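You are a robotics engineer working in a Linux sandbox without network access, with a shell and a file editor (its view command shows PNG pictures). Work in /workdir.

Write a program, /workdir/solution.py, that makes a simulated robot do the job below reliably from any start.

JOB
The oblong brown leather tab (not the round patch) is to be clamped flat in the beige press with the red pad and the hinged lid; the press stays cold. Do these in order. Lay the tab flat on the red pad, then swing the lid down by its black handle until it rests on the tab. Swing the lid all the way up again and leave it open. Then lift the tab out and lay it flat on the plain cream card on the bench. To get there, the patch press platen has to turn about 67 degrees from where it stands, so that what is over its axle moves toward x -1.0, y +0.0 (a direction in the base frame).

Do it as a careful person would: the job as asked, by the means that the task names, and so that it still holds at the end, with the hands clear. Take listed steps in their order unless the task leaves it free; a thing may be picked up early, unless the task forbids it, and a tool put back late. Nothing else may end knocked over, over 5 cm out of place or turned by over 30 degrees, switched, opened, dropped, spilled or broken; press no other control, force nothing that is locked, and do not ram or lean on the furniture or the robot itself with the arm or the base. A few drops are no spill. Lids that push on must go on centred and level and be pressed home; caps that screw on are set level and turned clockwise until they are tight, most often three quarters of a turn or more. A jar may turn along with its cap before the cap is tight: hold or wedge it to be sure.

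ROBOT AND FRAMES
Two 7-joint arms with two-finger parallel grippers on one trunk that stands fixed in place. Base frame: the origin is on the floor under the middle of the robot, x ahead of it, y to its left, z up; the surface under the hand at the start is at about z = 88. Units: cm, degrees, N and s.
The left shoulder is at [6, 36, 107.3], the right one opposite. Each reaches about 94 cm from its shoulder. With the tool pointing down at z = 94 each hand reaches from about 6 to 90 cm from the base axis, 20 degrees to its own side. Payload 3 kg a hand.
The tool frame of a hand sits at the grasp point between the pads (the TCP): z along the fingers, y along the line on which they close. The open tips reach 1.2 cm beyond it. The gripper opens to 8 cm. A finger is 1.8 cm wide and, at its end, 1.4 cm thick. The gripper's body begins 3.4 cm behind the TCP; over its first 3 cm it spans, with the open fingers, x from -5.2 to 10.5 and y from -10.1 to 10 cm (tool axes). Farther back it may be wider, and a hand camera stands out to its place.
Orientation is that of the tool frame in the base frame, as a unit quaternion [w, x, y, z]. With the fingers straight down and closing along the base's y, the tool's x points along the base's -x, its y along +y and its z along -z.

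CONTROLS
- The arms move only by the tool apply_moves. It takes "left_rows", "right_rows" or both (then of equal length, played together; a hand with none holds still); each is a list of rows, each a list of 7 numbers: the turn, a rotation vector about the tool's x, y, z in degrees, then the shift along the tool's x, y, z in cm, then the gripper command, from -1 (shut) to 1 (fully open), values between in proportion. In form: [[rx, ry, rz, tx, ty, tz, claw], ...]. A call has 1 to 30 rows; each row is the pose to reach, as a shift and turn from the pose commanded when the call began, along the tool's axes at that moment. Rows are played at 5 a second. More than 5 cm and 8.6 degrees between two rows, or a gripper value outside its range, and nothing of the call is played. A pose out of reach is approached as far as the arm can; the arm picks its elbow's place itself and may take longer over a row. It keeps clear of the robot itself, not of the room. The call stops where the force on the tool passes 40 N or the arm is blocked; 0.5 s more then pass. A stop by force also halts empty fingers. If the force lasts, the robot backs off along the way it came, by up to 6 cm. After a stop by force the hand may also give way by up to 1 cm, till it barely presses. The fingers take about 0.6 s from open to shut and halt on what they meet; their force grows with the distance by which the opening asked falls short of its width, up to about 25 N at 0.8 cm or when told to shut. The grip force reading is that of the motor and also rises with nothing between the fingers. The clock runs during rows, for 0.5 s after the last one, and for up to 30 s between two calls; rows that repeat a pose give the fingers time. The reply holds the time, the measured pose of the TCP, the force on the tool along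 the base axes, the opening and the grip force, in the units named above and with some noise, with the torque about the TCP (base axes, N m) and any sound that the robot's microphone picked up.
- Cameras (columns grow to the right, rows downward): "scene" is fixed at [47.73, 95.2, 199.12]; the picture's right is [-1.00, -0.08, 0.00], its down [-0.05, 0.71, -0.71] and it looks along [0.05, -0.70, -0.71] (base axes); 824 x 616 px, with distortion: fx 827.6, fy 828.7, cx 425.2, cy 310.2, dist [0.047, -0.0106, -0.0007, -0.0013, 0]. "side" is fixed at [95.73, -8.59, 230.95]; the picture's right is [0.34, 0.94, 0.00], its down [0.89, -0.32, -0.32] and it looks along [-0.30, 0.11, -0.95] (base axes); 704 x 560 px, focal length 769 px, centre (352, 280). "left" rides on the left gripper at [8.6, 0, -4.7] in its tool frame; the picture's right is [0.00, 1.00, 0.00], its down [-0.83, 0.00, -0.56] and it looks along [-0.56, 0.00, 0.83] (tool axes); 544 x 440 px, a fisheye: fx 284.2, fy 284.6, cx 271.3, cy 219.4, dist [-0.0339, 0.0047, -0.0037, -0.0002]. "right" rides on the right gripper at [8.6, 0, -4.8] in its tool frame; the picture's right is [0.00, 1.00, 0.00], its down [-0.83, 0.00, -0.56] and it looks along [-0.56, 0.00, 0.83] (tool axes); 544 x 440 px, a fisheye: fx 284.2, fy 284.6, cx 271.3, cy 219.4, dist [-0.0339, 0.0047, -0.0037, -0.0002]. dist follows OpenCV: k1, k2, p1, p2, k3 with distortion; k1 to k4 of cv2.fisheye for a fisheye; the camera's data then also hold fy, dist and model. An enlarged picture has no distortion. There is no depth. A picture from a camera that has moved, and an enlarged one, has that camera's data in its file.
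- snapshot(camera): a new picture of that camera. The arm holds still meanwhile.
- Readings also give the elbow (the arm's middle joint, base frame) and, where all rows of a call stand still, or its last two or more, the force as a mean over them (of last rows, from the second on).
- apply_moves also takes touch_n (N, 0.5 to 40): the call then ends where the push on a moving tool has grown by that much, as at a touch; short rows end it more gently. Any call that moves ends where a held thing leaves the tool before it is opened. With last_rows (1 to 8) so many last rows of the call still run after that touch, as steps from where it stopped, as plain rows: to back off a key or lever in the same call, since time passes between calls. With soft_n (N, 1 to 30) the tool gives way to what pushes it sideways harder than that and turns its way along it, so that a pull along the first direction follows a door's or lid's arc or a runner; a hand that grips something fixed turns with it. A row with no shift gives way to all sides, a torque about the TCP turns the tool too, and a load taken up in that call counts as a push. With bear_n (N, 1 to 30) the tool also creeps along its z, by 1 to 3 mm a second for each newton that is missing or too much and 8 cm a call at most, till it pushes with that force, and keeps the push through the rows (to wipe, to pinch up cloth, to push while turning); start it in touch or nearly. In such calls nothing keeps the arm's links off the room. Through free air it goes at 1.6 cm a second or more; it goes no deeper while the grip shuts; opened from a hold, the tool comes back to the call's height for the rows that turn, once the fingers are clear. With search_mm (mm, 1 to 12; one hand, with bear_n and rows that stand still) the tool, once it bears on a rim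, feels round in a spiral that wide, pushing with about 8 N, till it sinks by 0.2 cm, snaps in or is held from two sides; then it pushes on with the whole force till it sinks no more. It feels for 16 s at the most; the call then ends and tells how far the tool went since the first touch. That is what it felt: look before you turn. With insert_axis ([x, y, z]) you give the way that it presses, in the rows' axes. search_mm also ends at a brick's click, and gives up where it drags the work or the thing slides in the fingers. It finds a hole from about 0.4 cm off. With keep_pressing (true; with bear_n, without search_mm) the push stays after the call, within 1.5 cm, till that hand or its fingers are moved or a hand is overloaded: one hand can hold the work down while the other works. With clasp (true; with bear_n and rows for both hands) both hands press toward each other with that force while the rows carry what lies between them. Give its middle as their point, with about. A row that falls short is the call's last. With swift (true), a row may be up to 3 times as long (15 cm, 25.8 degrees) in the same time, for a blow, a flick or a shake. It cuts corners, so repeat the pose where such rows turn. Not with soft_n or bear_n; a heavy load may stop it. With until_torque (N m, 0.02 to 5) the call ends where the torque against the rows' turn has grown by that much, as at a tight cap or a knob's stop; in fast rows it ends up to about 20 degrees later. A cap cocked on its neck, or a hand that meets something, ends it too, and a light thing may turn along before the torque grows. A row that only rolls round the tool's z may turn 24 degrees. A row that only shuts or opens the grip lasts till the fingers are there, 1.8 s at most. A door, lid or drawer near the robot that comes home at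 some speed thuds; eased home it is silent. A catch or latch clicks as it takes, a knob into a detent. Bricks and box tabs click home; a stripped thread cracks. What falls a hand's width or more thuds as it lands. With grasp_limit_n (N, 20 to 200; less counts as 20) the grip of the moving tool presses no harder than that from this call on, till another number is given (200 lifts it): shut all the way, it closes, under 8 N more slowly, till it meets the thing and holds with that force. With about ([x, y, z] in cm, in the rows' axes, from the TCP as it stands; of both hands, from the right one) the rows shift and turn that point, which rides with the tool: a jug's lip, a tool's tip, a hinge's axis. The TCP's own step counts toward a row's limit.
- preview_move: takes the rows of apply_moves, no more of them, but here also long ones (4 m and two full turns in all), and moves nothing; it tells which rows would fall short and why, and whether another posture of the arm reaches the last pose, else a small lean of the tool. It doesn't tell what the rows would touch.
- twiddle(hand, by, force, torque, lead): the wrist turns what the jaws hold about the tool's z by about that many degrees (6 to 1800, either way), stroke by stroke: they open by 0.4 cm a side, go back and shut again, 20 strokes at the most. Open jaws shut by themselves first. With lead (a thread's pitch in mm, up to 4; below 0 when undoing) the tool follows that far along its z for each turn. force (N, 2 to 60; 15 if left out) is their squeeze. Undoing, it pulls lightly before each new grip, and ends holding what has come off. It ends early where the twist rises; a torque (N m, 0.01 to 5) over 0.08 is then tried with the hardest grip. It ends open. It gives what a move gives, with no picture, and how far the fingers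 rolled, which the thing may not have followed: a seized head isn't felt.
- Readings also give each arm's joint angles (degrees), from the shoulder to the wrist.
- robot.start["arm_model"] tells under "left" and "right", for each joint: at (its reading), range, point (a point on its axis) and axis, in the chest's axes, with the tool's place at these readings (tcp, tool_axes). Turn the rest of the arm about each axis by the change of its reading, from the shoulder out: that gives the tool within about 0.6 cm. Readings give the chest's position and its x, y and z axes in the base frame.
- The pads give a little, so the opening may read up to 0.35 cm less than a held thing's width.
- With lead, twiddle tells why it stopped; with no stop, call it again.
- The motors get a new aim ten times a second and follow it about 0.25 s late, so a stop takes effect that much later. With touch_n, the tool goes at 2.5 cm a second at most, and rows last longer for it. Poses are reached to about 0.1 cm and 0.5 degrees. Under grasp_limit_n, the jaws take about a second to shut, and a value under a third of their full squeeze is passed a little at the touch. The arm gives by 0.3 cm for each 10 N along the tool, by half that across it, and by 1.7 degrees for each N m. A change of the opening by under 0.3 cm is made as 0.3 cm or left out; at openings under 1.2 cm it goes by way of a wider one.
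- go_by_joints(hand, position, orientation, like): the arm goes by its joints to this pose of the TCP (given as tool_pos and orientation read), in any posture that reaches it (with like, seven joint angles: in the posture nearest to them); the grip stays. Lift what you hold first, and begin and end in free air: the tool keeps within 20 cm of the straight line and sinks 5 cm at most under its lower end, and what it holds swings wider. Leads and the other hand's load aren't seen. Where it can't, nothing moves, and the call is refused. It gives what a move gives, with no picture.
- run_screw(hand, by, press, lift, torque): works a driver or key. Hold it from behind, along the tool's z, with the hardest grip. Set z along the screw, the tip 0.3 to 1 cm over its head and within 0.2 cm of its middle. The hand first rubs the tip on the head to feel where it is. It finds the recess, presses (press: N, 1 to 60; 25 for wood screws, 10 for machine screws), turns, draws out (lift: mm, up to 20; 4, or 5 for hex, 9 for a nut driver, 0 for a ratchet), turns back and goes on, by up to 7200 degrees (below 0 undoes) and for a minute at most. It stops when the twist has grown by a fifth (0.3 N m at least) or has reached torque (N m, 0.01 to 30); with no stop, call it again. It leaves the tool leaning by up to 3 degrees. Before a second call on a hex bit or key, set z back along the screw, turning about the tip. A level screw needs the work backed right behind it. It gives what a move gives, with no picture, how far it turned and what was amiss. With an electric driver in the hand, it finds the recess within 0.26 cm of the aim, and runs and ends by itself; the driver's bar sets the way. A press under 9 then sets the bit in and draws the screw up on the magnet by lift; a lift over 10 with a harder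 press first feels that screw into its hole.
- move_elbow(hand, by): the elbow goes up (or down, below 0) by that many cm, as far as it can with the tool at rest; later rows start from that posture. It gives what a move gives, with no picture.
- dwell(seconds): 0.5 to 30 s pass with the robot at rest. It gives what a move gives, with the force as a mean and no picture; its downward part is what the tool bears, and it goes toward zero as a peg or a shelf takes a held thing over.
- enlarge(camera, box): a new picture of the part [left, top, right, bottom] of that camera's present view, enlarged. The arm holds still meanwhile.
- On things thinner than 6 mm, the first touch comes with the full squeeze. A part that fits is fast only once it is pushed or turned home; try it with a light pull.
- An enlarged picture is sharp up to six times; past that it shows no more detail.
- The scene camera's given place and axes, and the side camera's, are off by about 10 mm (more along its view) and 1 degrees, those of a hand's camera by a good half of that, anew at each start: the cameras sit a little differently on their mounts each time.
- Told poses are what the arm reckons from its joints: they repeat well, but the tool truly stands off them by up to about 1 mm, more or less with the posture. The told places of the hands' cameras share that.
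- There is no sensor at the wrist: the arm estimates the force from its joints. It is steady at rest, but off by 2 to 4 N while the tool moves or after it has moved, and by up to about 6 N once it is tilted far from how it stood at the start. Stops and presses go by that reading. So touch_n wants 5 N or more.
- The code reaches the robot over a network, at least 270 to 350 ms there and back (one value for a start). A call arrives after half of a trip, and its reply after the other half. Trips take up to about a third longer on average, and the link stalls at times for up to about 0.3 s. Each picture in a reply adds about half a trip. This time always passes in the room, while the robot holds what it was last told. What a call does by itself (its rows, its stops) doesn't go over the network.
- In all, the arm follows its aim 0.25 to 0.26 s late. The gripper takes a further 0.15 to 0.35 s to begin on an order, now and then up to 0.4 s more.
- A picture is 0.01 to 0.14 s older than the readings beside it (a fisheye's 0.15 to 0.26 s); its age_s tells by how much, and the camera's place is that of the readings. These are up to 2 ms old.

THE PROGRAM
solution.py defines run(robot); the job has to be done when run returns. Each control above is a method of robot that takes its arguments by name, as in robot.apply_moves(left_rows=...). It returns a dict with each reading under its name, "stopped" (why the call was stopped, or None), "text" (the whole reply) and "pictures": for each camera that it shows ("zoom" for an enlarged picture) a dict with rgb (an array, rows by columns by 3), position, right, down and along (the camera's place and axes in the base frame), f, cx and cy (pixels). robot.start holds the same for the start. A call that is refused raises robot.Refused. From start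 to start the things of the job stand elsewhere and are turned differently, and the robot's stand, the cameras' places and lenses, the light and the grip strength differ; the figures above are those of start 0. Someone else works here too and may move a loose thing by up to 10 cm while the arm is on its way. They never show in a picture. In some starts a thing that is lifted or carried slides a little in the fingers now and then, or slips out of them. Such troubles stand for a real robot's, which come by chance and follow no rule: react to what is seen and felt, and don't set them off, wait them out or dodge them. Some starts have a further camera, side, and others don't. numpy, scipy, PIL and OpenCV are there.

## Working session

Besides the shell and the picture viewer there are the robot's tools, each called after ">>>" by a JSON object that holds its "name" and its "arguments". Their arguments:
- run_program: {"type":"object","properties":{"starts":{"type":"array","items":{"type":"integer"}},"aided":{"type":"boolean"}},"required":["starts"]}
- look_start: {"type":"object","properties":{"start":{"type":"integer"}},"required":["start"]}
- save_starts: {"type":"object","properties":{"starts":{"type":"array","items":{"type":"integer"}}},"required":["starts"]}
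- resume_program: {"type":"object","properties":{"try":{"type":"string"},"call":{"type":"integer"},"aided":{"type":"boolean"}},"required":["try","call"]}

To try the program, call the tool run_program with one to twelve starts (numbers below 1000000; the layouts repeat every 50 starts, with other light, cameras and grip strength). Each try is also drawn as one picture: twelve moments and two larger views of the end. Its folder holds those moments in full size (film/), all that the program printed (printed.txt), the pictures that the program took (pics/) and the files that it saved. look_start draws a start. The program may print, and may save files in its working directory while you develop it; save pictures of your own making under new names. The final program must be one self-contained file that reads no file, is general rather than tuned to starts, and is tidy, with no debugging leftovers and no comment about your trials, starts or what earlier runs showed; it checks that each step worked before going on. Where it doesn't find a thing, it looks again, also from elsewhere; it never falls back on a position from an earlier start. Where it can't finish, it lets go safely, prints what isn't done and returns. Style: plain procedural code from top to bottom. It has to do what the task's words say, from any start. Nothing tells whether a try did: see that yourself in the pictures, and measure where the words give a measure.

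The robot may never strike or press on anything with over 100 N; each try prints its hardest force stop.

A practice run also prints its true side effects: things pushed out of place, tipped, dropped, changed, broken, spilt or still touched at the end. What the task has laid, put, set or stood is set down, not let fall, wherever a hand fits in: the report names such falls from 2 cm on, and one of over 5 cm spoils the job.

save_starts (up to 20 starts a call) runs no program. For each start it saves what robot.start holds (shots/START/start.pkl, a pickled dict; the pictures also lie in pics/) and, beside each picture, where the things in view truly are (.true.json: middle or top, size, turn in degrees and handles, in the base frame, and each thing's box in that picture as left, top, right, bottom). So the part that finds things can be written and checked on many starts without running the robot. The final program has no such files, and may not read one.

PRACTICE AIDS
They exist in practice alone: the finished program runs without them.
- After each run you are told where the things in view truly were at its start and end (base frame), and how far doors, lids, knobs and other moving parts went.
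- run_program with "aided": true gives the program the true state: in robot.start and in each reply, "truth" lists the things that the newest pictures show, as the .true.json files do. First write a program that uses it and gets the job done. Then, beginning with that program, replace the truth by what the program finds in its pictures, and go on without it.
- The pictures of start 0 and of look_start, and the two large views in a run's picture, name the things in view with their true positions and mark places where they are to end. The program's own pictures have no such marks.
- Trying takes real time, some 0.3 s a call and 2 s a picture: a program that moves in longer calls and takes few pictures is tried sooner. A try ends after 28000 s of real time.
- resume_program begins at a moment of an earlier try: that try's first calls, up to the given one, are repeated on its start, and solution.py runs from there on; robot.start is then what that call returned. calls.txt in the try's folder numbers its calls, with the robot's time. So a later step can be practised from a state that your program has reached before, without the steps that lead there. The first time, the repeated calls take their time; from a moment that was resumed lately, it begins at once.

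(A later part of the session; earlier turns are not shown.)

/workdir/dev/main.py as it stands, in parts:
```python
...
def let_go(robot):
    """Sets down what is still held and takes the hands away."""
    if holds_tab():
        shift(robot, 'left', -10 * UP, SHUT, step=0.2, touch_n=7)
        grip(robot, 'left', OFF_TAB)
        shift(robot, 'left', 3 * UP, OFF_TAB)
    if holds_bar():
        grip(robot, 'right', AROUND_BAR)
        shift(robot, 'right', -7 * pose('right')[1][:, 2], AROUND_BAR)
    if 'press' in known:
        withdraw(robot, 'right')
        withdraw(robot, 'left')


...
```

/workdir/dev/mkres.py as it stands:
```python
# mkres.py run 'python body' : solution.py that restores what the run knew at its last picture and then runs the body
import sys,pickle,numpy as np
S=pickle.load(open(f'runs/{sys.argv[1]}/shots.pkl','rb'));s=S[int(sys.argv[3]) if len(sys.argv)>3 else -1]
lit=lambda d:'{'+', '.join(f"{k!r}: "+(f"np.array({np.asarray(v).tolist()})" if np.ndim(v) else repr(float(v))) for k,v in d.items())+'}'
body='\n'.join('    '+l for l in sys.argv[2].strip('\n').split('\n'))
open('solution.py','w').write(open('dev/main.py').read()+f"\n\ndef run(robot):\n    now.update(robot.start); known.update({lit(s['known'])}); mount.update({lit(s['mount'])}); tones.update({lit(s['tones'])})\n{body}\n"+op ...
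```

```bash
cd /workdir && python3 dev/mkres.py 016_start49 '
true_card = known["card"].copy()
for off in ([0, 9, 0], [-4, 22, 0], [-2, -9.5, 0]):
    known["card"] = true_card + np.r_[off, 0, 0, 0]
    _log("TEST", off)
    lay_tab(robot, "card"); print(off, known["card"], known["tab"], now["t"])
    lay_tab(robot, "pad")
known["tab"] = np.array([45, 40, 88.25, 0, 0, 0])
hold = pick_up(robot, locate(robot, "tab"), []); print("lost tab", known["tab"], hold, now["t"])
if hold: carry(robot, card_places(), hold, 7)
let_go(robot)
' 21
```

```text
(no output)
```

>>> {"name": "resume_program", "arguments": {"try": "016_start49", "call": 115, "aided": true}}

```text
start 49: the program ran to its end; ended at 759 s after 412 calls; force stops 0; side effects: none; picture: runs/020_start49/film.png
truly, at the start (base frame, cm): leather tab middle [48.4, -3.6, 88.2], turned 178.0 degrees; patch press pad top [77.0, -17.9, 93.2], turned -90.0 degrees; patch press platen middle [81.9, -17.9, 107.8], turned to 69.6 degrees (shut 0.0, open 70.0); laundry card middle [57.2, 16.7, 88.0], turned -65.0 degrees
truly, at the end (base frame, cm): leather tab middle [57.2, 17.0, 88.3], turned -65.0 degrees; patch press pad top [77.0, -17.9, 93.2], turned -90.0 degrees; patch press platen middle [81.9, -17.9, 107.8], turned to 69.7 degrees (shut 0.0, open 70.0); laundry card middle [57.2, 16.7, 88.0], turned -65.0 degrees; iron-on patch middle [50.0, -35.0, 88.1], turned 90.0 degrees
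truly, parts that move: patch press platen turns from 0 (shut) to 70 (open) degrees: 69.6 at the start, 69.6 to 70 on the way, 69.7 at the end; patch press heat dial turns from 0 (shut) to 180 (open) degrees: 0 at the start, 0 to 0 on the way, 0 at the end; eyelet press lever turns from 0 (shut) to 28 (open) degrees: -0 at the start, -0 to -0 on the way, -0 at the end; kitchen scale tare button slides from 0 (shut) to 2 (open) mm: -0 at the start, -0 to -0 on the way, -0 at the end; yarn winder turning plate turns from 0 (shut) to 360 (open) degrees: -0 at the start, -0 to -0 on the way, -0 at the end; battery tester test button slides from 0 (shut) to 3 (open) mm: -0 at the start, -0 to -0 on the way, -0 at the end; label printer print button slides from 0 (shut) to 3 (open) mm: -0 at the start, -0 to -0 on the way, -0 at the end; ultrasonic cleaner start button slides from 0 (shut) to 3 (open) mm: -0 at the start, -0 to -0 on the way, -0 at the end
[0, 9, 0] [ 57.08  16.97  88.   115.04   0.    -0.  ] [ 57.17  16.98  88.2  115.09  -0.    -0.  ] 241.5
[-4, 22, 0] [ 57.01  16.99  88.   114.93   0.    -0.  ] [ 57.16  17.    88.2  115.71   0.    -0.  ] 452.8
[-2, -9.5, 0] [ 57.01  17.    88.   115.     0.    -0.  ] [ 57.19  16.81  88.2  115.27  -0.    -0.  ] 629.2
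lost tab [ 75.83 -17.92  93.4  154.9   -0.    -0.  ] (27, 0) 737.1
t 759.0 picks 9 pulls 0 slides 0 lost 0 unseen 3
```

```bash
cd /workdir && sed -i "s/shift(robot, 'left', -10 \* UP, SHUT, step=0.2, touch_n=7)/shift(robot, 'left', -25 * UP, SHUT, step=0.2, touch_n=7)/" dev/main.py && cat dev/main.py dev/harness.py > solution.py && python3 -m pyflakes dev/main.py 2>&1 | head; awk 'length>120' dev/main.py | head
```

```text
python3.13: No module named pyflakes
```

>>> {"name": "run_program", "arguments": {"starts": [101,152,205,257,308,359,410,461,513,568,619,670], "aided": true}}

```text
start 101: the program ran to its end; ended at 259 s after 161 calls; force stops 0; side effects: none; picture: runs/021_start101/film.png
truly, at the start (base frame, cm): leather tab middle [46.5, 20.7, 88.2], turned -71.0 degrees; patch press pad top [77.0, -2.9, 93.2], turned -90.0 degrees; patch press platen middle [81.9, -2.9, 107.8], turned to 69.6 degrees (shut 0.0, open 70.0); laundry card middle [47.8, 0.1, 88.0], turned -94.0 degrees
truly, at the end (base frame, cm): leather tab middle [47.8, 0.1, 88.3], turned -94.0 degrees; patch press pad top [77.0, -2.9, 93.2], turned -90.0 degrees; patch press platen middle [82.0, -2.9, 107.8], turned to 69.9 degrees (shut 0.0, open 70.0); laundry card middle [47.8, 0.1, 88.0], turned -94.0 degrees
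truly, parts that move: patch press platen turns from 0 (shut) to 70 (open) degrees: 69.6 at the start, 2.4 to 70 on the way, 69.9 at the end; patch press heat dial turns from 0 (shut) to 180 (open) degrees: 0 at the start, 0 to 0 on the way, 0 at the end; kitchen scale tare button slides from 0 (shut) to 2 (open) mm: -0 at the start, -0 to -0 on the way, -0 at the end; eyelet press lever turns from 0 (shut) to 28 (open) degrees: -0 at the start, -0 to -0 on the way, -0 at the end; yarn winder turning plate turns from 0 (shut) to 360 (open) degrees: -0 at the start, -0 to -0 on the way, -0 at the end; battery tester test button slides from 0 (shut) to 3 (open) mm: -0 at the start, -0 to -0 on the way, -0 at the end; yarn winder crank turns from 0 (shut) to 360 (open) degrees: -0 at the start, -0 to -0 on the way, -0 at the end
The tab was clamped and lies on the card; the press is open.
t 258.4 picks 2 pulls 2 slides 0 lost 0 unseen 0

start 152: the program ran to its end; ended at 300 s after 199 calls; force stops 0; side effects: none; picture: runs/021_start152/film.png
truly, at the start (base frame, cm): leather tab middle [46.0, 9.6, 88.2], turned -125.0 degrees; patch press pad top [77.0, -7.9, 93.2], turned -90.0 degrees; patch press platen middle [81.9, -7.9, 107.8], turned to 69.6 degrees (shut 0.0, open 70.0); laundry card middle [56.3, 30.8, 88.0], turned 163.0 degrees
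truly, at the end (base frame, cm): leather tab middle [56.3, 30.8, 88.3], turned -16.0 degrees; patch press pad top [77.0, -7.9, 93.2], turned -90.0 degrees; patch press platen middle [82.0, -7.9, 107.8], turned to 70.0 degrees (shut 0.0, open 70.0); laundry card middle [56.3, 30.8, 88.0], turned 163.0 degrees
truly, parts that move: patch press platen turns from 0 (shut) to 70 (open) degrees: 69.6 at the start, 2.5 to 70 on the way, 70 at the end; patch press heat dial turns from 0 (shut) to 180 (open) degrees: 0 at the start, 0 to 0 on the way, 0 at the end; kitchen scale tare button slides from 0 (shut) to 2 (open) mm: -0 at the start, -0 to -0 on the way, -0 at the end; eyelet press lever turns from 0 (shut) to 28 (open) degrees: -0 at the start, -0 to -0 on the way, -0 at the end; battery tester test button slides from 0 (shut) to 3 (open) mm: -0 at the start, -0 to -0 on the way, -0 at the end; label printer print button slides from 0 (shut) to 3 (open) mm: -0 at the start, -0 to -0 on the way, -0 at the end; yarn winder turning plate turns from 0 (shut) to 360 (open) degrees: -0 at the start, -0 to -0 on the way, -0 at the end; yarn winder crank turns from 0 (shut) to 360 (open) degrees: -0 at the start, -0 to -0 on the way, -0 at the end
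The tab was clamped and lies on the card; the press is open.
t 300.1 picks 4 pulls 2 slides 0 lost 1 unseen 0

start 205: the program ran to its end; ended at 257 s after 160 calls; force stops 0; side effects: none; picture: runs/021_start205/film.png
truly, at the start (base frame, cm): leather tab middle [43.9, -5.0, 88.2], turned -71.0 degrees; patch press pad top [77.0, -7.9, 93.2], turned -90.0 degrees; patch press platen middle [81.9, -7.9, 107.8], turned to 69.6 degrees (shut 0.0, open 70.0); laundry card middle [51.0, 28.7, 88.0], turned -101.0 degrees
truly, at the end (base frame, cm): leather tab middle [51.1, 28.8, 88.3], turned -101.0 degrees; patch press pad top [77.0, -7.9, 93.2], turned -90.0 degrees; patch press platen middle [82.0, -7.9, 107.8], turned to 69.9 degrees (shut 0.0, open 70.0); laundry card middle [51.0, 28.7, 88.0], turned -101.0 degrees
truly, parts that move: patch press platen turns from 0 (shut) to 70 (open) degrees: 69.6 at the start, 2.5 to 70 on the way, 69.9 at the end; patch press heat dial turns from 0 (shut) to 180 (open) degrees: 0 at the start, 0 to 0 on the way, 0 at the end; kitchen scale tare button slides from 0 (shut) to 2 (open) mm: -0 at the start, -0 to -0 on the way, -0 at the end; eyelet press lever turns from 0 (shut) to 28 (open) degrees: -0 at the start, -0 to -0 on the way, -0 at the end; battery tester test button slides from 0 (shut) to 3 (open) mm: -0 at the start, -0 to -0 on the way, -0 at the end; yarn winder turning plate turns from 0 (shut) to 360 (open) degrees: -0 at the start, -0 to -0 on the way, -0 at the end; label printer print button slides from 0 (shut) to 3 (open) mm: -0 at the start, -0 to -0 on the way, -0 at the end; yarn winder crank turns from 0 (shut) to 360 (open) degrees: -0 at the start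, -0 to -0 on the way, -0 at the end
The tab was clamped and lies on the card; the press is open.
t 256.7 picks 2 pulls 2 slides 0 lost 0 unseen 0

start 257: the program ran to its end; ended at 268 s after 176 calls; force stops 0; side effects: none; picture: runs/021_start257/film.png
truly, at the start (base frame, cm): leather tab middle [42.7, 1.8, 88.2], turned 148.0 degrees; patch press pad top [77.0, -7.9, 93.2], turned -90.0 degrees; patch press platen middle [81.9, -7.9, 107.8], turned to 69.6 degrees (shut 0.0, open 70.0); laundry card middle [46.9, 38.3, 88.0], turned -23.0 degrees
truly, at the end (base frame, cm): leather tab middle [46.6, 38.4, 88.3], turned 157.0 degrees; patch press pad top [77.0, -7.9, 93.2], turned -90.0 degrees; patch press platen middle [82.0, -7.9, 107.8], turned to 69.9 degrees (shut 0.0, open 70.0); laundry card middle [46.9, 38.3, 88.0], turned -23.0 degrees
truly, parts that move: patch press platen turns from 0 (shut) to 70 (open) degrees: 69.6 at the start, 2.5 to 70 on the way, 69.9 at the end; patch press heat dial turns from 0 (shut) to 180 (open) degrees: 0 at the start, 0 to 0 on the way, 0 at the end; kitchen scale tare button slides from 0 (shut) to 2 (open) mm: -0 at the start, -0 to -0 on the way, -0 at the end; eyelet press lever turns from 0 (shut) to 28 (open) degrees: -0 at the start, -0 to -0 on the way, -0 at the end; battery tester test button slides from 0 (shut) to 3 (open) mm: -0 at the start, -0 to -0 on the way, -0 at the end; yarn winder turning plate turns from 0 (shut) to 360 (open) degrees: -0 at the start, -0 to -0 on the way, -0 at the end; label printer print button slides from 0 (shut) to 3 (open) mm: -0 at the start, -0 to -0 on the way, -0 at the end; yarn winder crank turns from 0 (shut) to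 360 (open) degrees: -0 at the start, -0 to -0 on the way, -0 at the end
The tab was clamped and lies on the card; the press is open.
t 267.5 picks 3 pulls 2 slides 0 lost 0 unseen 0

start 308: the program ran to its end; ended at 269 s after 176 calls; force stops 0; side effects: none; picture: runs/021_start308/film.png
truly, at the start (base frame, cm): leather tab middle [51.6, 6.5, 88.2], turned -142.0 degrees; patch press pad top [77.0, 2.1, 93.2], turned -90.0 degrees; patch press platen middle [81.9, 2.1, 107.8], turned to 69.6 degrees (shut 0.0, open 70.0); laundry card middle [55.6, 47.1, 88.0], turned 73.0 degrees
truly, at the end (base frame, cm): leather tab middle [55.5, 47.2, 88.3], turned 73.0 degrees; patch press pad top [77.0, 2.1, 93.2], turned -90.0 degrees; patch press platen middle [82.0, 2.1, 107.8], turned to 69.9 degrees (shut 0.0, open 70.0); laundry card middle [55.6, 47.1, 88.0], turned 73.0 degrees
truly, parts that move: patch press platen turns from 0 (shut) to 70 (open) degrees: 69.6 at the start, 2.5 to 70 on the way, 69.9 at the end; patch press heat dial turns from 0 (shut) to 180 (open) degrees: 0 at the start, 0 to 0 on the way, 0 at the end; kitchen scale tare button slides from 0 (shut) to 2 (open) mm: -0 at the start, -0 to -0 on the way, -0 at the end; eyelet press lever turns from 0 (shut) to 28 (open) degrees: -0 at the start, -0 to -0 on the way, -0 at the end; battery tester test button slides from 0 (shut) to 3 (open) mm: -0 at the start, -0 to -0 on the way, -0 at the end; label printer print button slides from 0 (shut) to 3 (open) mm: -0 at the start, -0 to -0 on the way, -0 at the end; yarn winder turning plate turns from 0 (shut) to 360 (open) degrees: -0 at the start, -0 to -0 on the way, -0 at the end; yarn winder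 crank turns from 0 (shut) to 360 (open) degrees: -0 at the start, -0 to -0 on the way, -0 at the end
The tab was clamped and lies on the card; the press is open.
t 268.4 picks 3 pulls 2 slides 0 lost 0 unseen 0

start 359: the program ran to its end; ended at 222 s after 147 calls; force stops 0; side effects: none; picture: runs/021_start359/film.png
truly, at the start (base frame, cm): leather tab middle [47.8, 3.0, 88.2], turned 46.0 degrees; patch press pad top [77.0, -2.9, 93.2], turned -90.0 degrees; patch press platen middle [81.9, -2.9, 107.8], turned to 69.6 degrees (shut 0.0, open 70.0); laundry card middle [59.0, 27.9, 88.0], turned -142.0 degrees
truly, at the end (base frame, cm): leather tab middle [80.6, 0.9, 93.4], turned 157.0 degrees; patch press pad top [77.0, -2.9, 93.2], turned -90.0 degrees; patch press platen middle [82.0, -2.9, 107.8], turned to 70.0 degrees (shut 0.0, open 70.0); laundry card middle [59.0, 27.9, 88.0], turned -142.0 degrees
truly, parts that move: patch press platen turns from 0 (shut) to 70 (open) degrees: 69.6 at the start, 2.5 to 70 on the way, 70 at the end; patch press heat dial turns from 0 (shut) to 180 (open) degrees: 0 at the start, 0 to 0 on the way, 0 at the end; kitchen scale tare button slides from 0 (shut) to 2 (open) mm: -0 at the start, -0 to -0 on the way, -0 at the end; eyelet press lever turns from 0 (shut) to 28 (open) degrees: -0 at the start, -0 to -0 on the way, -0 at the end; battery tester test button slides from 0 (shut) to 3 (open) mm: -0 at the start, -0 to -0 on the way, -0 at the end; label printer print button slides from 0 (shut) to 3 (open) mm: -0 at the start, -0 to -0 on the way, -0 at the end; yarn winder turning plate turns from 0 (shut) to 360 (open) degrees: -0 at the start, -0 to -0 on the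 way, -0 at the end; yarn winder crank turns from 0 (shut) to 360 (open) degrees: -0 at the start, -0 to -0 on the way, -0 at the end
Stopped because the tab lies out of reach. Not done: lay the tab on the card.
t 221.8 picks 2 pulls 2 slides 0 lost 0 unseen 0

start 410: the program ran to its end; ended at 302 s after 186 calls; force stops 0; side effects: none; picture: runs/021_start410/film.png
truly, at the start (base frame, cm): leather tab middle [42.7, 5.6, 88.2], turned -172.0 degrees; patch press pad top [77.0, -7.8, 93.2], turned -90.0 degrees; patch press platen middle [81.9, -7.8, 107.8], turned to 69.6 degrees (shut 0.0, open 70.0); laundry card middle [46.7, 18.3, 88.0], turned -100.0 degrees
truly, at the end (base frame, cm): leather tab middle [46.7, 18.5, 88.3], turned -99.0 degrees; patch press pad top [77.0, -7.8, 93.2], turned -90.0 degrees; patch press platen middle [82.0, -7.8, 107.8], turned to 69.9 degrees (shut 0.0, open 70.0); laundry card middle [46.7, 18.3, 88.0], turned -100.0 degrees
truly, parts that move: patch press platen turns from 0 (shut) to 70 (open) degrees: 69.6 at the start, 2.4 to 70 on the way, 69.9 at the end; patch press heat dial turns from 0 (shut) to 180 (open) degrees: 0 at the start, 0 to 0 on the way, 0 at the end; kitchen scale tare button slides from 0 (shut) to 2 (open) mm: -0 at the start, -0 to -0 on the way, -0 at the end; eyelet press lever turns from 0 (shut) to 28 (open) degrees: -0 at the start, -0 to -0 on the way, -0 at the end; battery tester test button slides from 0 (shut) to 3 (open) mm: -0 at the start, -0 to -0 on the way, -0 at the end; yarn winder turning plate turns from 0 (shut) to 360 (open) degrees: -0 at the start, -0 to -0 on the way, -0 at the end; label printer print button slides from 0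 (shut) to 3 (open) mm: -0 at the start, -0 to -0 on the way, -0 at the end; yarn winder crank turns from 0 (shut) to 360 (open) degrees: -0 at the start, -0 to -0 on the way, -0 at the end
The tab was clamped and lies on the card; the press is open.
t 301.8 picks 3 pulls 2 slides 0 lost 1 unseen 0

start 461: the program ran to its end; ended at 255 s after 161 calls; force stops 0; side effects: none; picture: runs/021_start461/film.png
truly, at the start (base frame, cm): leather tab middle [45.5, -7.0, 88.2], turned 131.0 degrees; patch press pad top [77.0, -12.9, 93.2], turned -90.0 degrees; patch press platen middle [81.9, -12.9, 107.8], turned to 69.6 degrees (shut 0.0, open 70.0); laundry card middle [50.5, 10.3, 88.0], turned -164.0 degrees
truly, at the end (base frame, cm): leather tab middle [50.7, 10.4, 88.3], turned 15.0 degrees; patch press pad top [77.0, -12.9, 93.2], turned -90.0 degrees; patch press platen middle [82.0, -12.9, 107.8], turned to 69.9 degrees (shut 0.0, open 70.0); laundry card middle [50.5, 10.3, 88.0], turned -164.0 degrees
truly, parts that move: patch press platen turns from 0 (shut) to 70 (open) degrees: 69.6 at the start, 2.5 to 70 on the way, 69.9 at the end; patch press heat dial turns from 0 (shut) to 180 (open) degrees: 0 at the start, 0 to 0 on the way, 0 at the end; kitchen scale tare button slides from 0 (shut) to 2 (open) mm: -0 at the start, -0 to -0 on the way, -0 at the end; eyelet press lever turns from 0 (shut) to 28 (open) degrees: -0 at the start, -0 to -0 on the way, -0 at the end; battery tester test button slides from 0 (shut) to 3 (open) mm: -0 at the start, -0 to -0 on the way, -0 at the end; yarn winder turning plate turns from 0 (shut) to 360 (open) degrees: -0 at the start, -0 to -0 on the way, -0 at the end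; label printer print button slides from 0 (shut) to 3 (open) mm: -0 at the start, -0 to -0 on the way, -0 at the end; yarn winder crank turns from 0 (shut) to 360 (open) degrees: -0 at the start, -0 to -0 on the way, -0 at the end
The tab was clamped and lies on the card; the press is open.
t 255.3 picks 2 pulls 2 slides 0 lost 0 unseen 0

start 513: the program ran to its end; ended at 254 s after 161 calls; force stops 0; side effects: none; picture: runs/021_start513/film.png
truly, at the start (base frame, cm): leather tab middle [44.4, -0.1, 88.2], turned -44.0 degrees; patch press pad top [77.0, -7.9, 93.2], turned -90.0 degrees; patch press platen middle [81.9, -7.9, 107.8], turned to 69.6 degrees (shut 0.0, open 70.0); laundry card middle [49.1, 41.8, 88.0], turned -160.0 degrees
truly, at the end (base frame, cm): leather tab middle [49.2, 42.0, 88.3], turned -159.0 degrees; patch press pad top [77.0, -7.9, 93.2], turned -90.0 degrees; patch press platen middle [82.0, -7.9, 107.8], turned to 69.9 degrees (shut 0.0, open 70.0); laundry card middle [49.1, 41.8, 88.0], turned -160.0 degrees
truly, parts that move: patch press platen turns from 0 (shut) to 70 (open) degrees: 69.6 at the start, 2.5 to 70 on the way, 69.9 at the end; patch press heat dial turns from 0 (shut) to 180 (open) degrees: 0 at the start, 0 to 0 on the way, 0 at the end; kitchen scale tare button slides from 0 (shut) to 2 (open) mm: -0 at the start, -0 to -0 on the way, -0 at the end; eyelet press lever turns from 0 (shut) to 28 (open) degrees: -0 at the start, -0 to -0 on the way, -0 at the end; battery tester test button slides from 0 (shut) to 3 (open) mm: -0 at the start, -0 to -0 on the way, -0 at the end; yarn winder turning plate turns from 0 (shut) to 360 (open) degrees: -0 at the start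, -0 to -0 on the way, -0 at the end; label printer print button slides from 0 (shut) to 3 (open) mm: -0 at the start, -0 to -0 on the way, -0 at the end; yarn winder crank turns from 0 (shut) to 360 (open) degrees: -0 at the start, -0 to -0 on the way, -0 at the end
The tab was clamped and lies on the card; the press is open.
t 254.3 picks 2 pulls 2 slides 0 lost 0 unseen 0

start 568: the program ran to its end; ended at 255 s after 162 calls; force stops 0; side effects: none; picture: runs/021_start568/film.png
truly, at the start (base frame, cm): leather tab middle [39.6, -0.7, 88.2], turned 17.0 degrees; patch press pad top [77.0, -7.8, 93.2], turned -90.0 degrees; patch press platen middle [81.9, -7.8, 107.8], turned to 69.6 degrees (shut 0.0, open 70.0); laundry card middle [43.1, 27.4, 88.0], turned 11.0 degrees
truly, at the end (base frame, cm): leather tab middle [43.2, 27.5, 88.3], turned 11.0 degrees; patch press pad top [77.0, -7.8, 93.2], turned -90.0 degrees; patch press platen middle [82.0, -7.8, 107.8], turned to 69.9 degrees (shut 0.0, open 70.0); laundry card middle [43.1, 27.4, 88.0], turned 11.0 degrees
truly, parts that move: patch press platen turns from 0 (shut) to 70 (open) degrees: 69.6 at the start, 2.5 to 70 on the way, 69.9 at the end; patch press heat dial turns from 0 (shut) to 180 (open) degrees: 0 at the start, 0 to 0 on the way, 0 at the end; kitchen scale tare button slides from 0 (shut) to 2 (open) mm: -0 at the start, -0 to -0 on the way, -0 at the end; eyelet press lever turns from 0 (shut) to 28 (open) degrees: -0 at the start, -0 to -0 on the way, -0 at the end; yarn winder turning plate turns from 0 (shut) to 360 (open) degrees: -0 at the start, -0 to -0 on the way, -0 at the end; label printer print button slides from 0 (shut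) to 3 (open) mm: -0 at the start, -0 to -0 on the way, -0 at the end; yarn winder crank turns from 0 (shut) to 360 (open) degrees: -0 at the start, -0 to -0 on the way, -0 at the end
The tab was clamped and lies on the card; the press is open.
t 254.4 picks 2 pulls 2 slides 0 lost 0 unseen 0

start 619: the program ran to its end; ended at 310 s after 199 calls; force stops 0; side effects: none; picture: runs/021_start619/film.png
truly, at the start (base frame, cm): leather tab middle [44.7, -8.3, 88.2], turned -77.0 degrees; patch press pad top [77.0, -12.9, 93.2], turned -90.0 degrees; patch press platen middle [81.9, -12.9, 107.8], turned to 69.6 degrees (shut 0.0, open 70.0); laundry card middle [44.9, 12.4, 88.0], turned 135.0 degrees
truly, at the end (base frame, cm): leather tab middle [44.7, 12.4, 88.3], turned -45.0 degrees; patch press pad top [77.0, -12.9, 93.2], turned -90.0 degrees; patch press platen middle [82.0, -12.9, 107.8], turned to 69.9 degrees (shut 0.0, open 70.0); laundry card middle [44.9, 12.4, 88.0], turned 135.0 degrees
truly, parts that move: patch press platen turns from 0 (shut) to 70 (open) degrees: 69.6 at the start, 2.5 to 70 on the way, 69.9 at the end; patch press heat dial turns from 0 (shut) to 180 (open) degrees: 0 at the start, 0 to 0 on the way, 0 at the end; kitchen scale tare button slides from 0 (shut) to 2 (open) mm: -0 at the start, -0 to -0 on the way, -0 at the end; eyelet press lever turns from 0 (shut) to 28 (open) degrees: -0 at the start, -0 to -0 on the way, -0 at the end; yarn winder turning plate turns from 0 (shut) to 360 (open) degrees: -0 at the start, -0 to -0 on the way, -0 at the end; yarn winder crank turns from 0 (shut) to 360 (open) degrees: -0 at the start, -0 to -0 on the way, -0 at the end; label printer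 print button slides from 0 (shut) to 3 (open) mm: -0 at the start, -0 to -0 on the way, -0 at the end
The tab was clamped and lies on the card; the press is open.
t 309.9 picks 4 pulls 2 slides 0 lost 1 unseen 0

start 670: the program ran to its end; ended at 244 s after 161 calls; force stops 0; side effects: none; picture: runs/021_start670/film.png
truly, at the start (base frame, cm): leather tab middle [39.8, 16.7, 88.2], turned -178.0 degrees; patch press pad top [77.0, -12.9, 93.2], turned -90.0 degrees; patch press platen middle [81.9, -12.9, 107.8], turned to 69.6 degrees (shut 0.0, open 70.0); laundry card middle [54.0, 22.5, 88.0], turned -111.0 degrees
truly, at the end (base frame, cm): leather tab middle [54.0, 22.6, 88.3], turned -111.0 degrees; patch press pad top [77.0, -12.9, 93.2], turned -90.0 degrees; patch press platen middle [82.0, -12.9, 107.8], turned to 69.9 degrees (shut 0.0, open 70.0); laundry card middle [54.0, 22.5, 88.0], turned -112.0 degrees
truly, parts that move: patch press platen turns from 0 (shut) to 70 (open) degrees: 69.6 at the start, 2.4 to 70 on the way, 69.9 at the end; patch press heat dial turns from 0 (shut) to 180 (open) degrees: 0 at the start, 0 to 0 on the way, 0 at the end; kitchen scale tare button slides from 0 (shut) to 2 (open) mm: -0 at the start, -0 to -0 on the way, -0 at the end; eyelet press lever turns from 0 (shut) to 28 (open) degrees: -0 at the start, -0 to -0 on the way, -0 at the end; battery tester test button slides from 0 (shut) to 3 (open) mm: -0 at the start, -0 to -0 on the way, -0 at the end; label printer print button slides from 0 (shut) to 3 (open) mm: -0 at the start, -0 to -0 on the way, -0 at the end; yarn winder turning plate turns from 0 (shut) to 360 (open) degrees: -0 at the start, -0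 to -0 on the way, -0 at the end; yarn winder crank turns from 0 (shut) to 360 (open) degrees: -0 at the start, -0 to -0 on the way, -0 at the end
The tab was clamped and lies on the card; the press is open.
t 244.2 picks 2 pulls 2 slides 0 lost 0 unseen 0
```

```bash
cd /workdir && wc -l dev/main.py && sed -n 1,330p dev/main.py
```

```text
900 dev/main.py
"""Clamps the leather tab in the patch press, opens the press again and lays the tab on the card.

The left hand handles the tab and the right hand the lid. Things are found by fitting their outlines to
pictures of the hand cameras, whose mounts are first calibrated on the red pad.
A place is [x, y, z, yaw, pitch, roll] and a pose is (point, axes), in cm and degrees.
The press frame lies on the middle of the pad's top, with x toward the hinge.
"""
from itertools import product

import cv2
import numpy as np
from scipy.optimize import least_squares
from scipy.spatial.transform import Rotation

BENCH_Z = 88.0
TAB = np.array([9.0, 4.0, 0.5])
CARD = np.array([9.0, 6.0, 0.1])
PAD = np.array([16.9, 17.9, 0.7])
PAD_HEIGHT = 5.2
HINGE = (11.4, 0.0, 4.8)
BAR = np.array([-18.5, -1.5, 3.0])  # where the handle is gripped, from the hinge of the shut lid
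LID_DOWN, LID_UP = 2.6, 70.0
PRESS_BOXES = np.array([[(-14.4, -11.5, -5.2), (14.5, 11.5, -0.7)],  # base
                        [(-8.5, -9.0, -0.7), (8.5, 9.0, 0.0)],  # pad
                        [(-13.3, -7.7, -0.7), (-9.9, -4.3, 1.9)],  # heat dial
                        [(9.0, -7.0, -0.7), (14.0, 7.0, 6.5)]])  # hinge
LID_BOX = np.array([(-19.5, -9.0, -4.8), (-3.5, 9.0, -1.8)])
HANDLE_BOX = np.array([(-19.4, -5.9, -1.8), (-15.6, 5.9, 3.9)])
HAND_BOXES = [[(-1.8, -10, -4.2), (1.8, 10, -3.35), 0.6],  # face of the gripper
              [(-2.7, -10, -10.7), (2.7, 10, -7), 1.8],  # its body
              [(-5.2, -1.7, -8), (-3, 1.7, -4.4), 1.2],  # its plug
              [(7.4, -1.4, -6), (9.3, 1.4, -4.7), 1.4],  # face of the camera
              [(7.4, -1.4, -8.2), (10.8, 1.4, -6.2), 1.4],  # its body
              [(-4, -4, -27), (4, 4, -10.7), 2.7]]  # wrist
CAMERA = np.array([8.6, 0, -4.8])
GRIP_TILT = 27  # a tilted hand reaches the pad and keeps clear of the open lid
SHUT, APART, AROUND_BAR, OFF_TAB, AROUND_TAB, OPEN = 0.0, 3.0, 3.2, 5.5, 6.5, 8.0
SIDE = {'left': 1, 'right': -1}
DOWN = np.diag([-1.0, 1.0, -1.0])
UP = np.array([0.0, 0.0, 1.0])
FIXED = 1e-3

now = {}  # the latest readings
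known = {}  # the latest places of 'press', 'tab' and 'card', and the angle of the 'lid'
mount = {}  # shift and turn of each hand camera from where it is told to be
tones = {}  # colours of the 'beige' press, the 'red' pad and the 'wood' in the left camera


# Geometry

def spin(axes, degrees):
    return Rotation.from_euler(axes, degrees, degrees=True).as_matrix()


def facing(heading, tilt=0, lean=0):
    """Tool axes with the fingers down and tilted toward the heading; the camera is behind them."""
    return spin('ZYX', [heading, -tilt, lean]) @ DOWN


def placed(points, place):
    return place[:3] + np.asarray(points) @ spin('ZYX', place[3:]).T


def within(points, place):
    return (np.asarray(points) - place[:3]) @ spin('ZYX', place[3:])


def by_press(x, y, z, yaw=0, pitch=0):
    """The place in the base frame of what is given in the press frame."""
    return np.r_[placed([x, y, z], known['press']), known['press'][3] + yaw, pitch, 0]


def lid_place(angle):
    return by_press(*HINGE, pitch=angle)


def lattice(low, high, step):
    ticks = [np.linspace(a, b, int(np.ceil((b - a) / step)) + 1) for a, b in zip(low, high)]
    return np.array(list(product(*ticks)))


def slab(size, radius):
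    """Corners of a flat box with a rounded outline."""
    turns = np.radians(np.arange(4)[:, None] * 90 + np.linspace(0, 90, 4))
    arcs = np.dstack([np.cos(turns), np.sin(turns)])
    ring = (np.sign(arcs[:, 1:2]) * (size[:2] / 2 - radius) + radius * arcs).reshape(-1, 2)
    return np.array([[x, y, z] for z in (-size[2] / 2, size[2] / 2) for x, y in ring])


def gap(points, low, high):
    """Distance of the nearest point from a box; below zero inside it."""
    beyond = np.maximum(low - points, points - high)
    return (np.linalg.norm(np.maximum(beyond, 0), axis=-1) + np.minimum(beyond.max(-1), 0)).min()


def on_press(point):
    x, y, z = within(point, known['press'])
    return x > -16 and abs(y) < 12 and z > -1.5


# Pictures

def prepare(pic, hand):
    """Adds log colours, blanked outside the lens's circle and where the fingers are."""
    shades = np.log(cv2.GaussianBlur(pic['rgb'].astype(np.float32), (0, 0), 0.7) + 6)
    down, right = np.indices(shades.shape[:2]) - np.array([pic['cy'], pic['cx']])[:, None, None]
    shades[(np.hypot(right, down) > 1.02 * pic['f']) | (down > 0.35 * pic['f'])] = np.nan
    return dict(pic, hand=hand, shades=shades, axes=np.array([pic['right'], pic['down'], pic['along']]).T)


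def snap(robot, hand):
    robot.dwell(seconds=0.5)
    return prepare(robot.snapshot(camera=hand)['pictures'][hand], hand)


def rays_to(pic, points):
    error = mount[pic['hand']]
    return ((points - pic['position']) @ pic['axes'] - error[:3]) @ spin('xyz', error[3:])


def shades_along(pic, rays):
    x, y, z = np.moveaxis(rays, -1, 0)
    r = np.hypot(x, y) + 1e-9
    angle = np.arctan2(r, z)
    scale = angle * np.polyval([*pic['dist'][::-1], 1], angle ** 2) / r
    pixels = np.dstack([pic['f'] * x * scale + pic['cx'], pic['fy'] * y * scale + pic['cy']])
    return cv2.remap(pic['shades'], pixels.astype(np.float32), None, cv2.INTER_LINEAR, borderValue=(np.nan,) * 3)


def shades_at(pic, points):
    return shades_along(pic, rays_to(pic, points))


def chroma(shades):
    return shades[..., :2] - shades[..., 1:]


def like_pad(shades):
    return chroma(shades)[..., 0]


def like_card(shades):
    wood = tones['wood'] - tones['beige']
    return -1.2 * np.clip((chroma(shades) - tones['beige']) @ wood / (wood @ wood), 0.1, 0.7)


def like_tab(shades):
    """Leather is dark, and its hue lies between the wood's and the pad's; gloss only makes it paler."""
    wood, red = tones['wood'] - tones['beige'], tones['red'] - tones['beige']
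    glossy, matt = 0.3 * wood + 0.35 * red, 0.72 * wood + 0.39 * red
    off, line = chroma(shades) - tones['beige'] - glossy, matt - glossy
    apart = np.linalg.norm(off - np.clip(off @ line / (line @ line), 0, 1)[..., None] * line, axis=-1)
    return -3 * np.minimum(apart, 0.15) - 0.3 * shades[..., 0]


def search(pics, likeness, size, middle, span, yaws):
    """Score and place of the best level rectangle within the span round the middle."""
    cell = 0.25
    dx, dy = np.meshgrid(*[np.arange(-s - size[1], s + size[1] + 4, cell) - 2 for s in span], indexing='ij')
    points = middle + np.dstack([dx, dy, 0 * dx])
    slopes, views = np.zeros((2, *dx.shape), np.float32), np.zeros(dx.shape, np.float32)
    for pic in pics:
        slope = np.array(np.gradient(cv2.GaussianBlur(likeness(shades_at(pic, points)), (0, 0), 1.0), cell))
        views += np.isfinite(slope).all(0)
        slopes += np.nan_to_num(slope / np.sqrt((slope ** 2).sum(0) + 0.1))
    slopes /= np.maximum(views, 1)
    n = int(np.hypot(*size[:2]) / 2 / cell) + 3
    offsets = np.moveaxis(np.mgrid[-n:n + 1, -n:n + 1], 0, -1) * cell
    outside = (np.abs(dx) > span[0]) | (np.abs(dy) > span[1])
    found = []
    for yaw in yaws:
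        beyond = (np.abs(offsets @ spin('z', yaw)[:2, :2]) - size[:2] / 2).max(-1)
        rim = np.array(np.gradient(np.clip(-beyond, -cell, cell)), np.float32)
        score = sum(cv2.filter2D(s, -1, k) for s, k in zip(slopes, rim)) / np.hypot(*rim).sum() - outside
        found.append((score.max(), np.r_[points.reshape(-1, 3)[score.argmax()], yaw, 0, 0]))
    return max(found, key=lambda item: item[0])


def edges(pic, corners, likeness, leeway):
    """Looks for a convex body's outline near where its corners put it.

    Gives points of that outline, as weights over the corners, and the planes of sight they were seen in.
    """
    rays = rays_to(pic, corners)
    ahead = rays.mean(0)
    basis = Rotation.align_vectors([ahead], [UP])[0].as_matrix()
    depth = rays @ basis[:, 2]
    flat = rays @ basis[:, :2] / depth[:, None]
    first = cv2.convexHull(flat.astype(np.float32), returnPoints=False).ravel()
    second = np.roll(first, -1)
    lengths = np.linalg.norm(flat[second] - flat[first], axis=1)
    along = np.interp(np.arange(100) / 100 * lengths.sum(), np.cumsum([0, *lengths]), np.arange(len(first) + 1))
    side, share = along.astype(int), along[:, None] % 1
    weights = np.eye(len(corners))[first[side]] * (1 - share) + np.eye(len(corners))[second[side]] * share
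    tangents = (flat[second] - flat[first])[side] / lengths[side, None]
    step = 0.5 / pic['f']
    n = int(leeway / np.linalg.norm(ahead) / step) + 6
    across = (weights @ flat)[:, None] + step * np.arange(-n, n + 1)[:, None] * (tangents[:, None, ::-1] * [1, -1])
    sight = np.dstack([across, np.ones(across.shape[:2])]) @ basis.T
    profile = likeness(shades_along(pic, sight))
    fall = np.nan_to_num(profile[:, :-4] - profile[:, 4:])
    peak = (fall * np.exp(-0.7 * np.linspace(-1, 1, fall.shape[1]) ** 2))[:, 2:-2].argmax(1) + 2
    rows, around = np.arange(len(side))[:, None], peak[:, None] + np.arange(-2, 3)
    strength = np.maximum(fall[rows, around], 1e-6)
    seen = (sight[rows, around + 2] * strength[..., None] ** 2).sum(1)
    planes = np.cross(tangents @ basis[:, :2].T, seen)
    clear = (strength[:, 2] > 0.06) & np.isfinite(profile).all(1)
    weights /= depth
    return (weights / weights.sum(1)[:, None])[clear], (planes / np.linalg.norm(planes, axis=1)[:, None])[clear]


def fit(pics, body, likeness, place, slack, leeways=(1.2, 0.8, 0.5, 0.3), hands=()):
    """Moves a body, and the camera mounts of the given hands, till its outline meets the pictures' edges.

    Gives the share of the outline that was met in each picture, and the body's place.
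    """
    guess = np.concatenate([place, *[np.zeros(6) for _ in hands]])
    slack = np.concatenate([slack, *[[0.3, 0.3, 0.5, 0.4, 0.4, 0.4] for _ in hands]])

    def corners(moved):
        values = guess + moved * slack
        mount.update(zip(hands, values[6:].reshape(-1, 6)))
        return placed(body, values[:6])

    def misses(moved):
        points = corners(moved)
        rays = [rays_to(pic, weights @ points) for pic, (weights, _) in zip(pics, outlines)]
        return [pic['f'] * (ray * planes).sum(1) / np.linalg.norm(ray, axis=1)
                for pic, ray, (_, planes) in zip(pics, rays, outlines)]

    def errors(moved):
        return np.r_[softness * np.arcsinh(np.concatenate(misses(moved)) / softness), moved]

    moved = np.zeros(len(guess))
    for leeway in leeways:
        outlines = [edges(pic, corners(moved), likeness, leeway) for pic in pics]
        softness = 2 * leeway
        moved = moved + least_squares(lambda change: errors(moved + change), 0 * moved, max_nfev=20).x
    place = (guess + moved * slack)[:6]
    allowed = [1 + 0.12 * pic['f'] / np.linalg.norm(place[:3] - pic['position']) for pic in pics]
    return np.array([(np.abs(miss) < limit).sum() / 100 for miss, limit in zip(misses(moved), allowed)]), place


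# Motion

def shoulder(hand):
    return np.array([6, 36 * SIDE[hand], 107.3])


def azimuth(hand, point):
    x, y, _ = point - shoulder(hand)
    return np.degrees(np.arctan2(y, x))


def pose(hand):
    return np.array(now[hand + '_tool_pos']), Rotation.from_quat(np.roll(now[hand + '_orientation'], -1)).as_matrix()


def angles(hand, point, axes):
    """Heading, tilt and lean of the tool, with the heading in the range that the wrist can turn through."""
    heading, tilt, lean = Rotation.from_matrix(axes @ DOWN).as_euler('ZYX', degrees=True)
    middle = azimuth(hand, point) - 60 * SIDE[hand]
    return np.array([middle + (heading - middle + 180) % 360 - 180, -tilt, lean])


def line(hand, start, end, step=4.0):
    first, last = angles(hand, *start), angles(hand, *end)
    count = max(np.linalg.norm(end[0] - start[0]) / step, np.abs(last - first).sum() / 7.5, 1)
    return [(start[0] + share * (end[0] - start[0]), facing(*(first + share * (last - first))))
            for share in np.linspace(0, 1, int(np.ceil(count)) + 1)[1:]]


def rows_for(hand, path, width):
    point, axes = pose(hand)
    rows = []
    for p, a in path:
        turn = Rotation.from_matrix(axes.T @ a).as_rotvec(degrees=True)
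        if rows and np.linalg.norm(turn - rows[-1][:3]) > 180:  # the same way round, past half a turn
            turn *= 1 - 360 / np.linalg.norm(turn)
        rows.append([*turn.tolist(), *((p - point) @ axes).tolist(), width / 4 - 1])
    return rows


def play(robot, hand, path, width, **options):
    """Follows the poses; False if the move was stopped."""
    for first in range(0, len(path), 23):
        now.update(robot.apply_moves(**{hand + '_rows': rows_for(hand, path[first:first + 23], width)}, **options))
        if now['stopped']:
            return False
    return True


def glide(robot, hand, end, width, step=4.0, **options):
    return play(robot, hand, line(hand, pose(hand), end, step), width, **options)


def shift(robot, hand, by, width, step=1.5, **options):
    point, axes = pose(hand)
    return glide(robot, hand, (point + by, axes), width, step, **options)


def grip(robot, hand, width):
    play(robot, hand, [pose(hand)] * 2, width)
    return now[hand + '_grip_width']


def holds_tab():
    return abs(now['left_grip_width'] - TAB[1]) < 0.45


def holds_bar():
    return abs(now['right_grip_width'] - 1.8) < 0.5


def hand_points(width):
    """Points all over a hand in its tool frame, but for the fingertips."""
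    finger = np.vstack([lattice((-0.9, 0, -1), (0.9, 1.4, -0.3), 1), lattice((-1, 1, -3.3), (1, 2.3, -1.7), 1)])
    finger += [0, width / 2, 0]
    return np.vstack([finger, finger * [1, -1, 1], *[lattice(*box) for box in HAND_BOXES]])


def fingertips(width):
    tip = lattice((-0.9, width / 2, 0.4), (0.9, width / 2 + 1.4, 1.1), 0.9)
    return np.vstack([tip, tip * [1, -1, 1]])


def clearance(tool, parts, lid_boxes=(LID_BOX, HANDLE_BOX), lid_angle=None):
    """How far these parts of a hand in this pose stay from the bench and the press."""
    points = tool[0] + parts @ tool[1].T
    near_press = within(points, known['press'])
```

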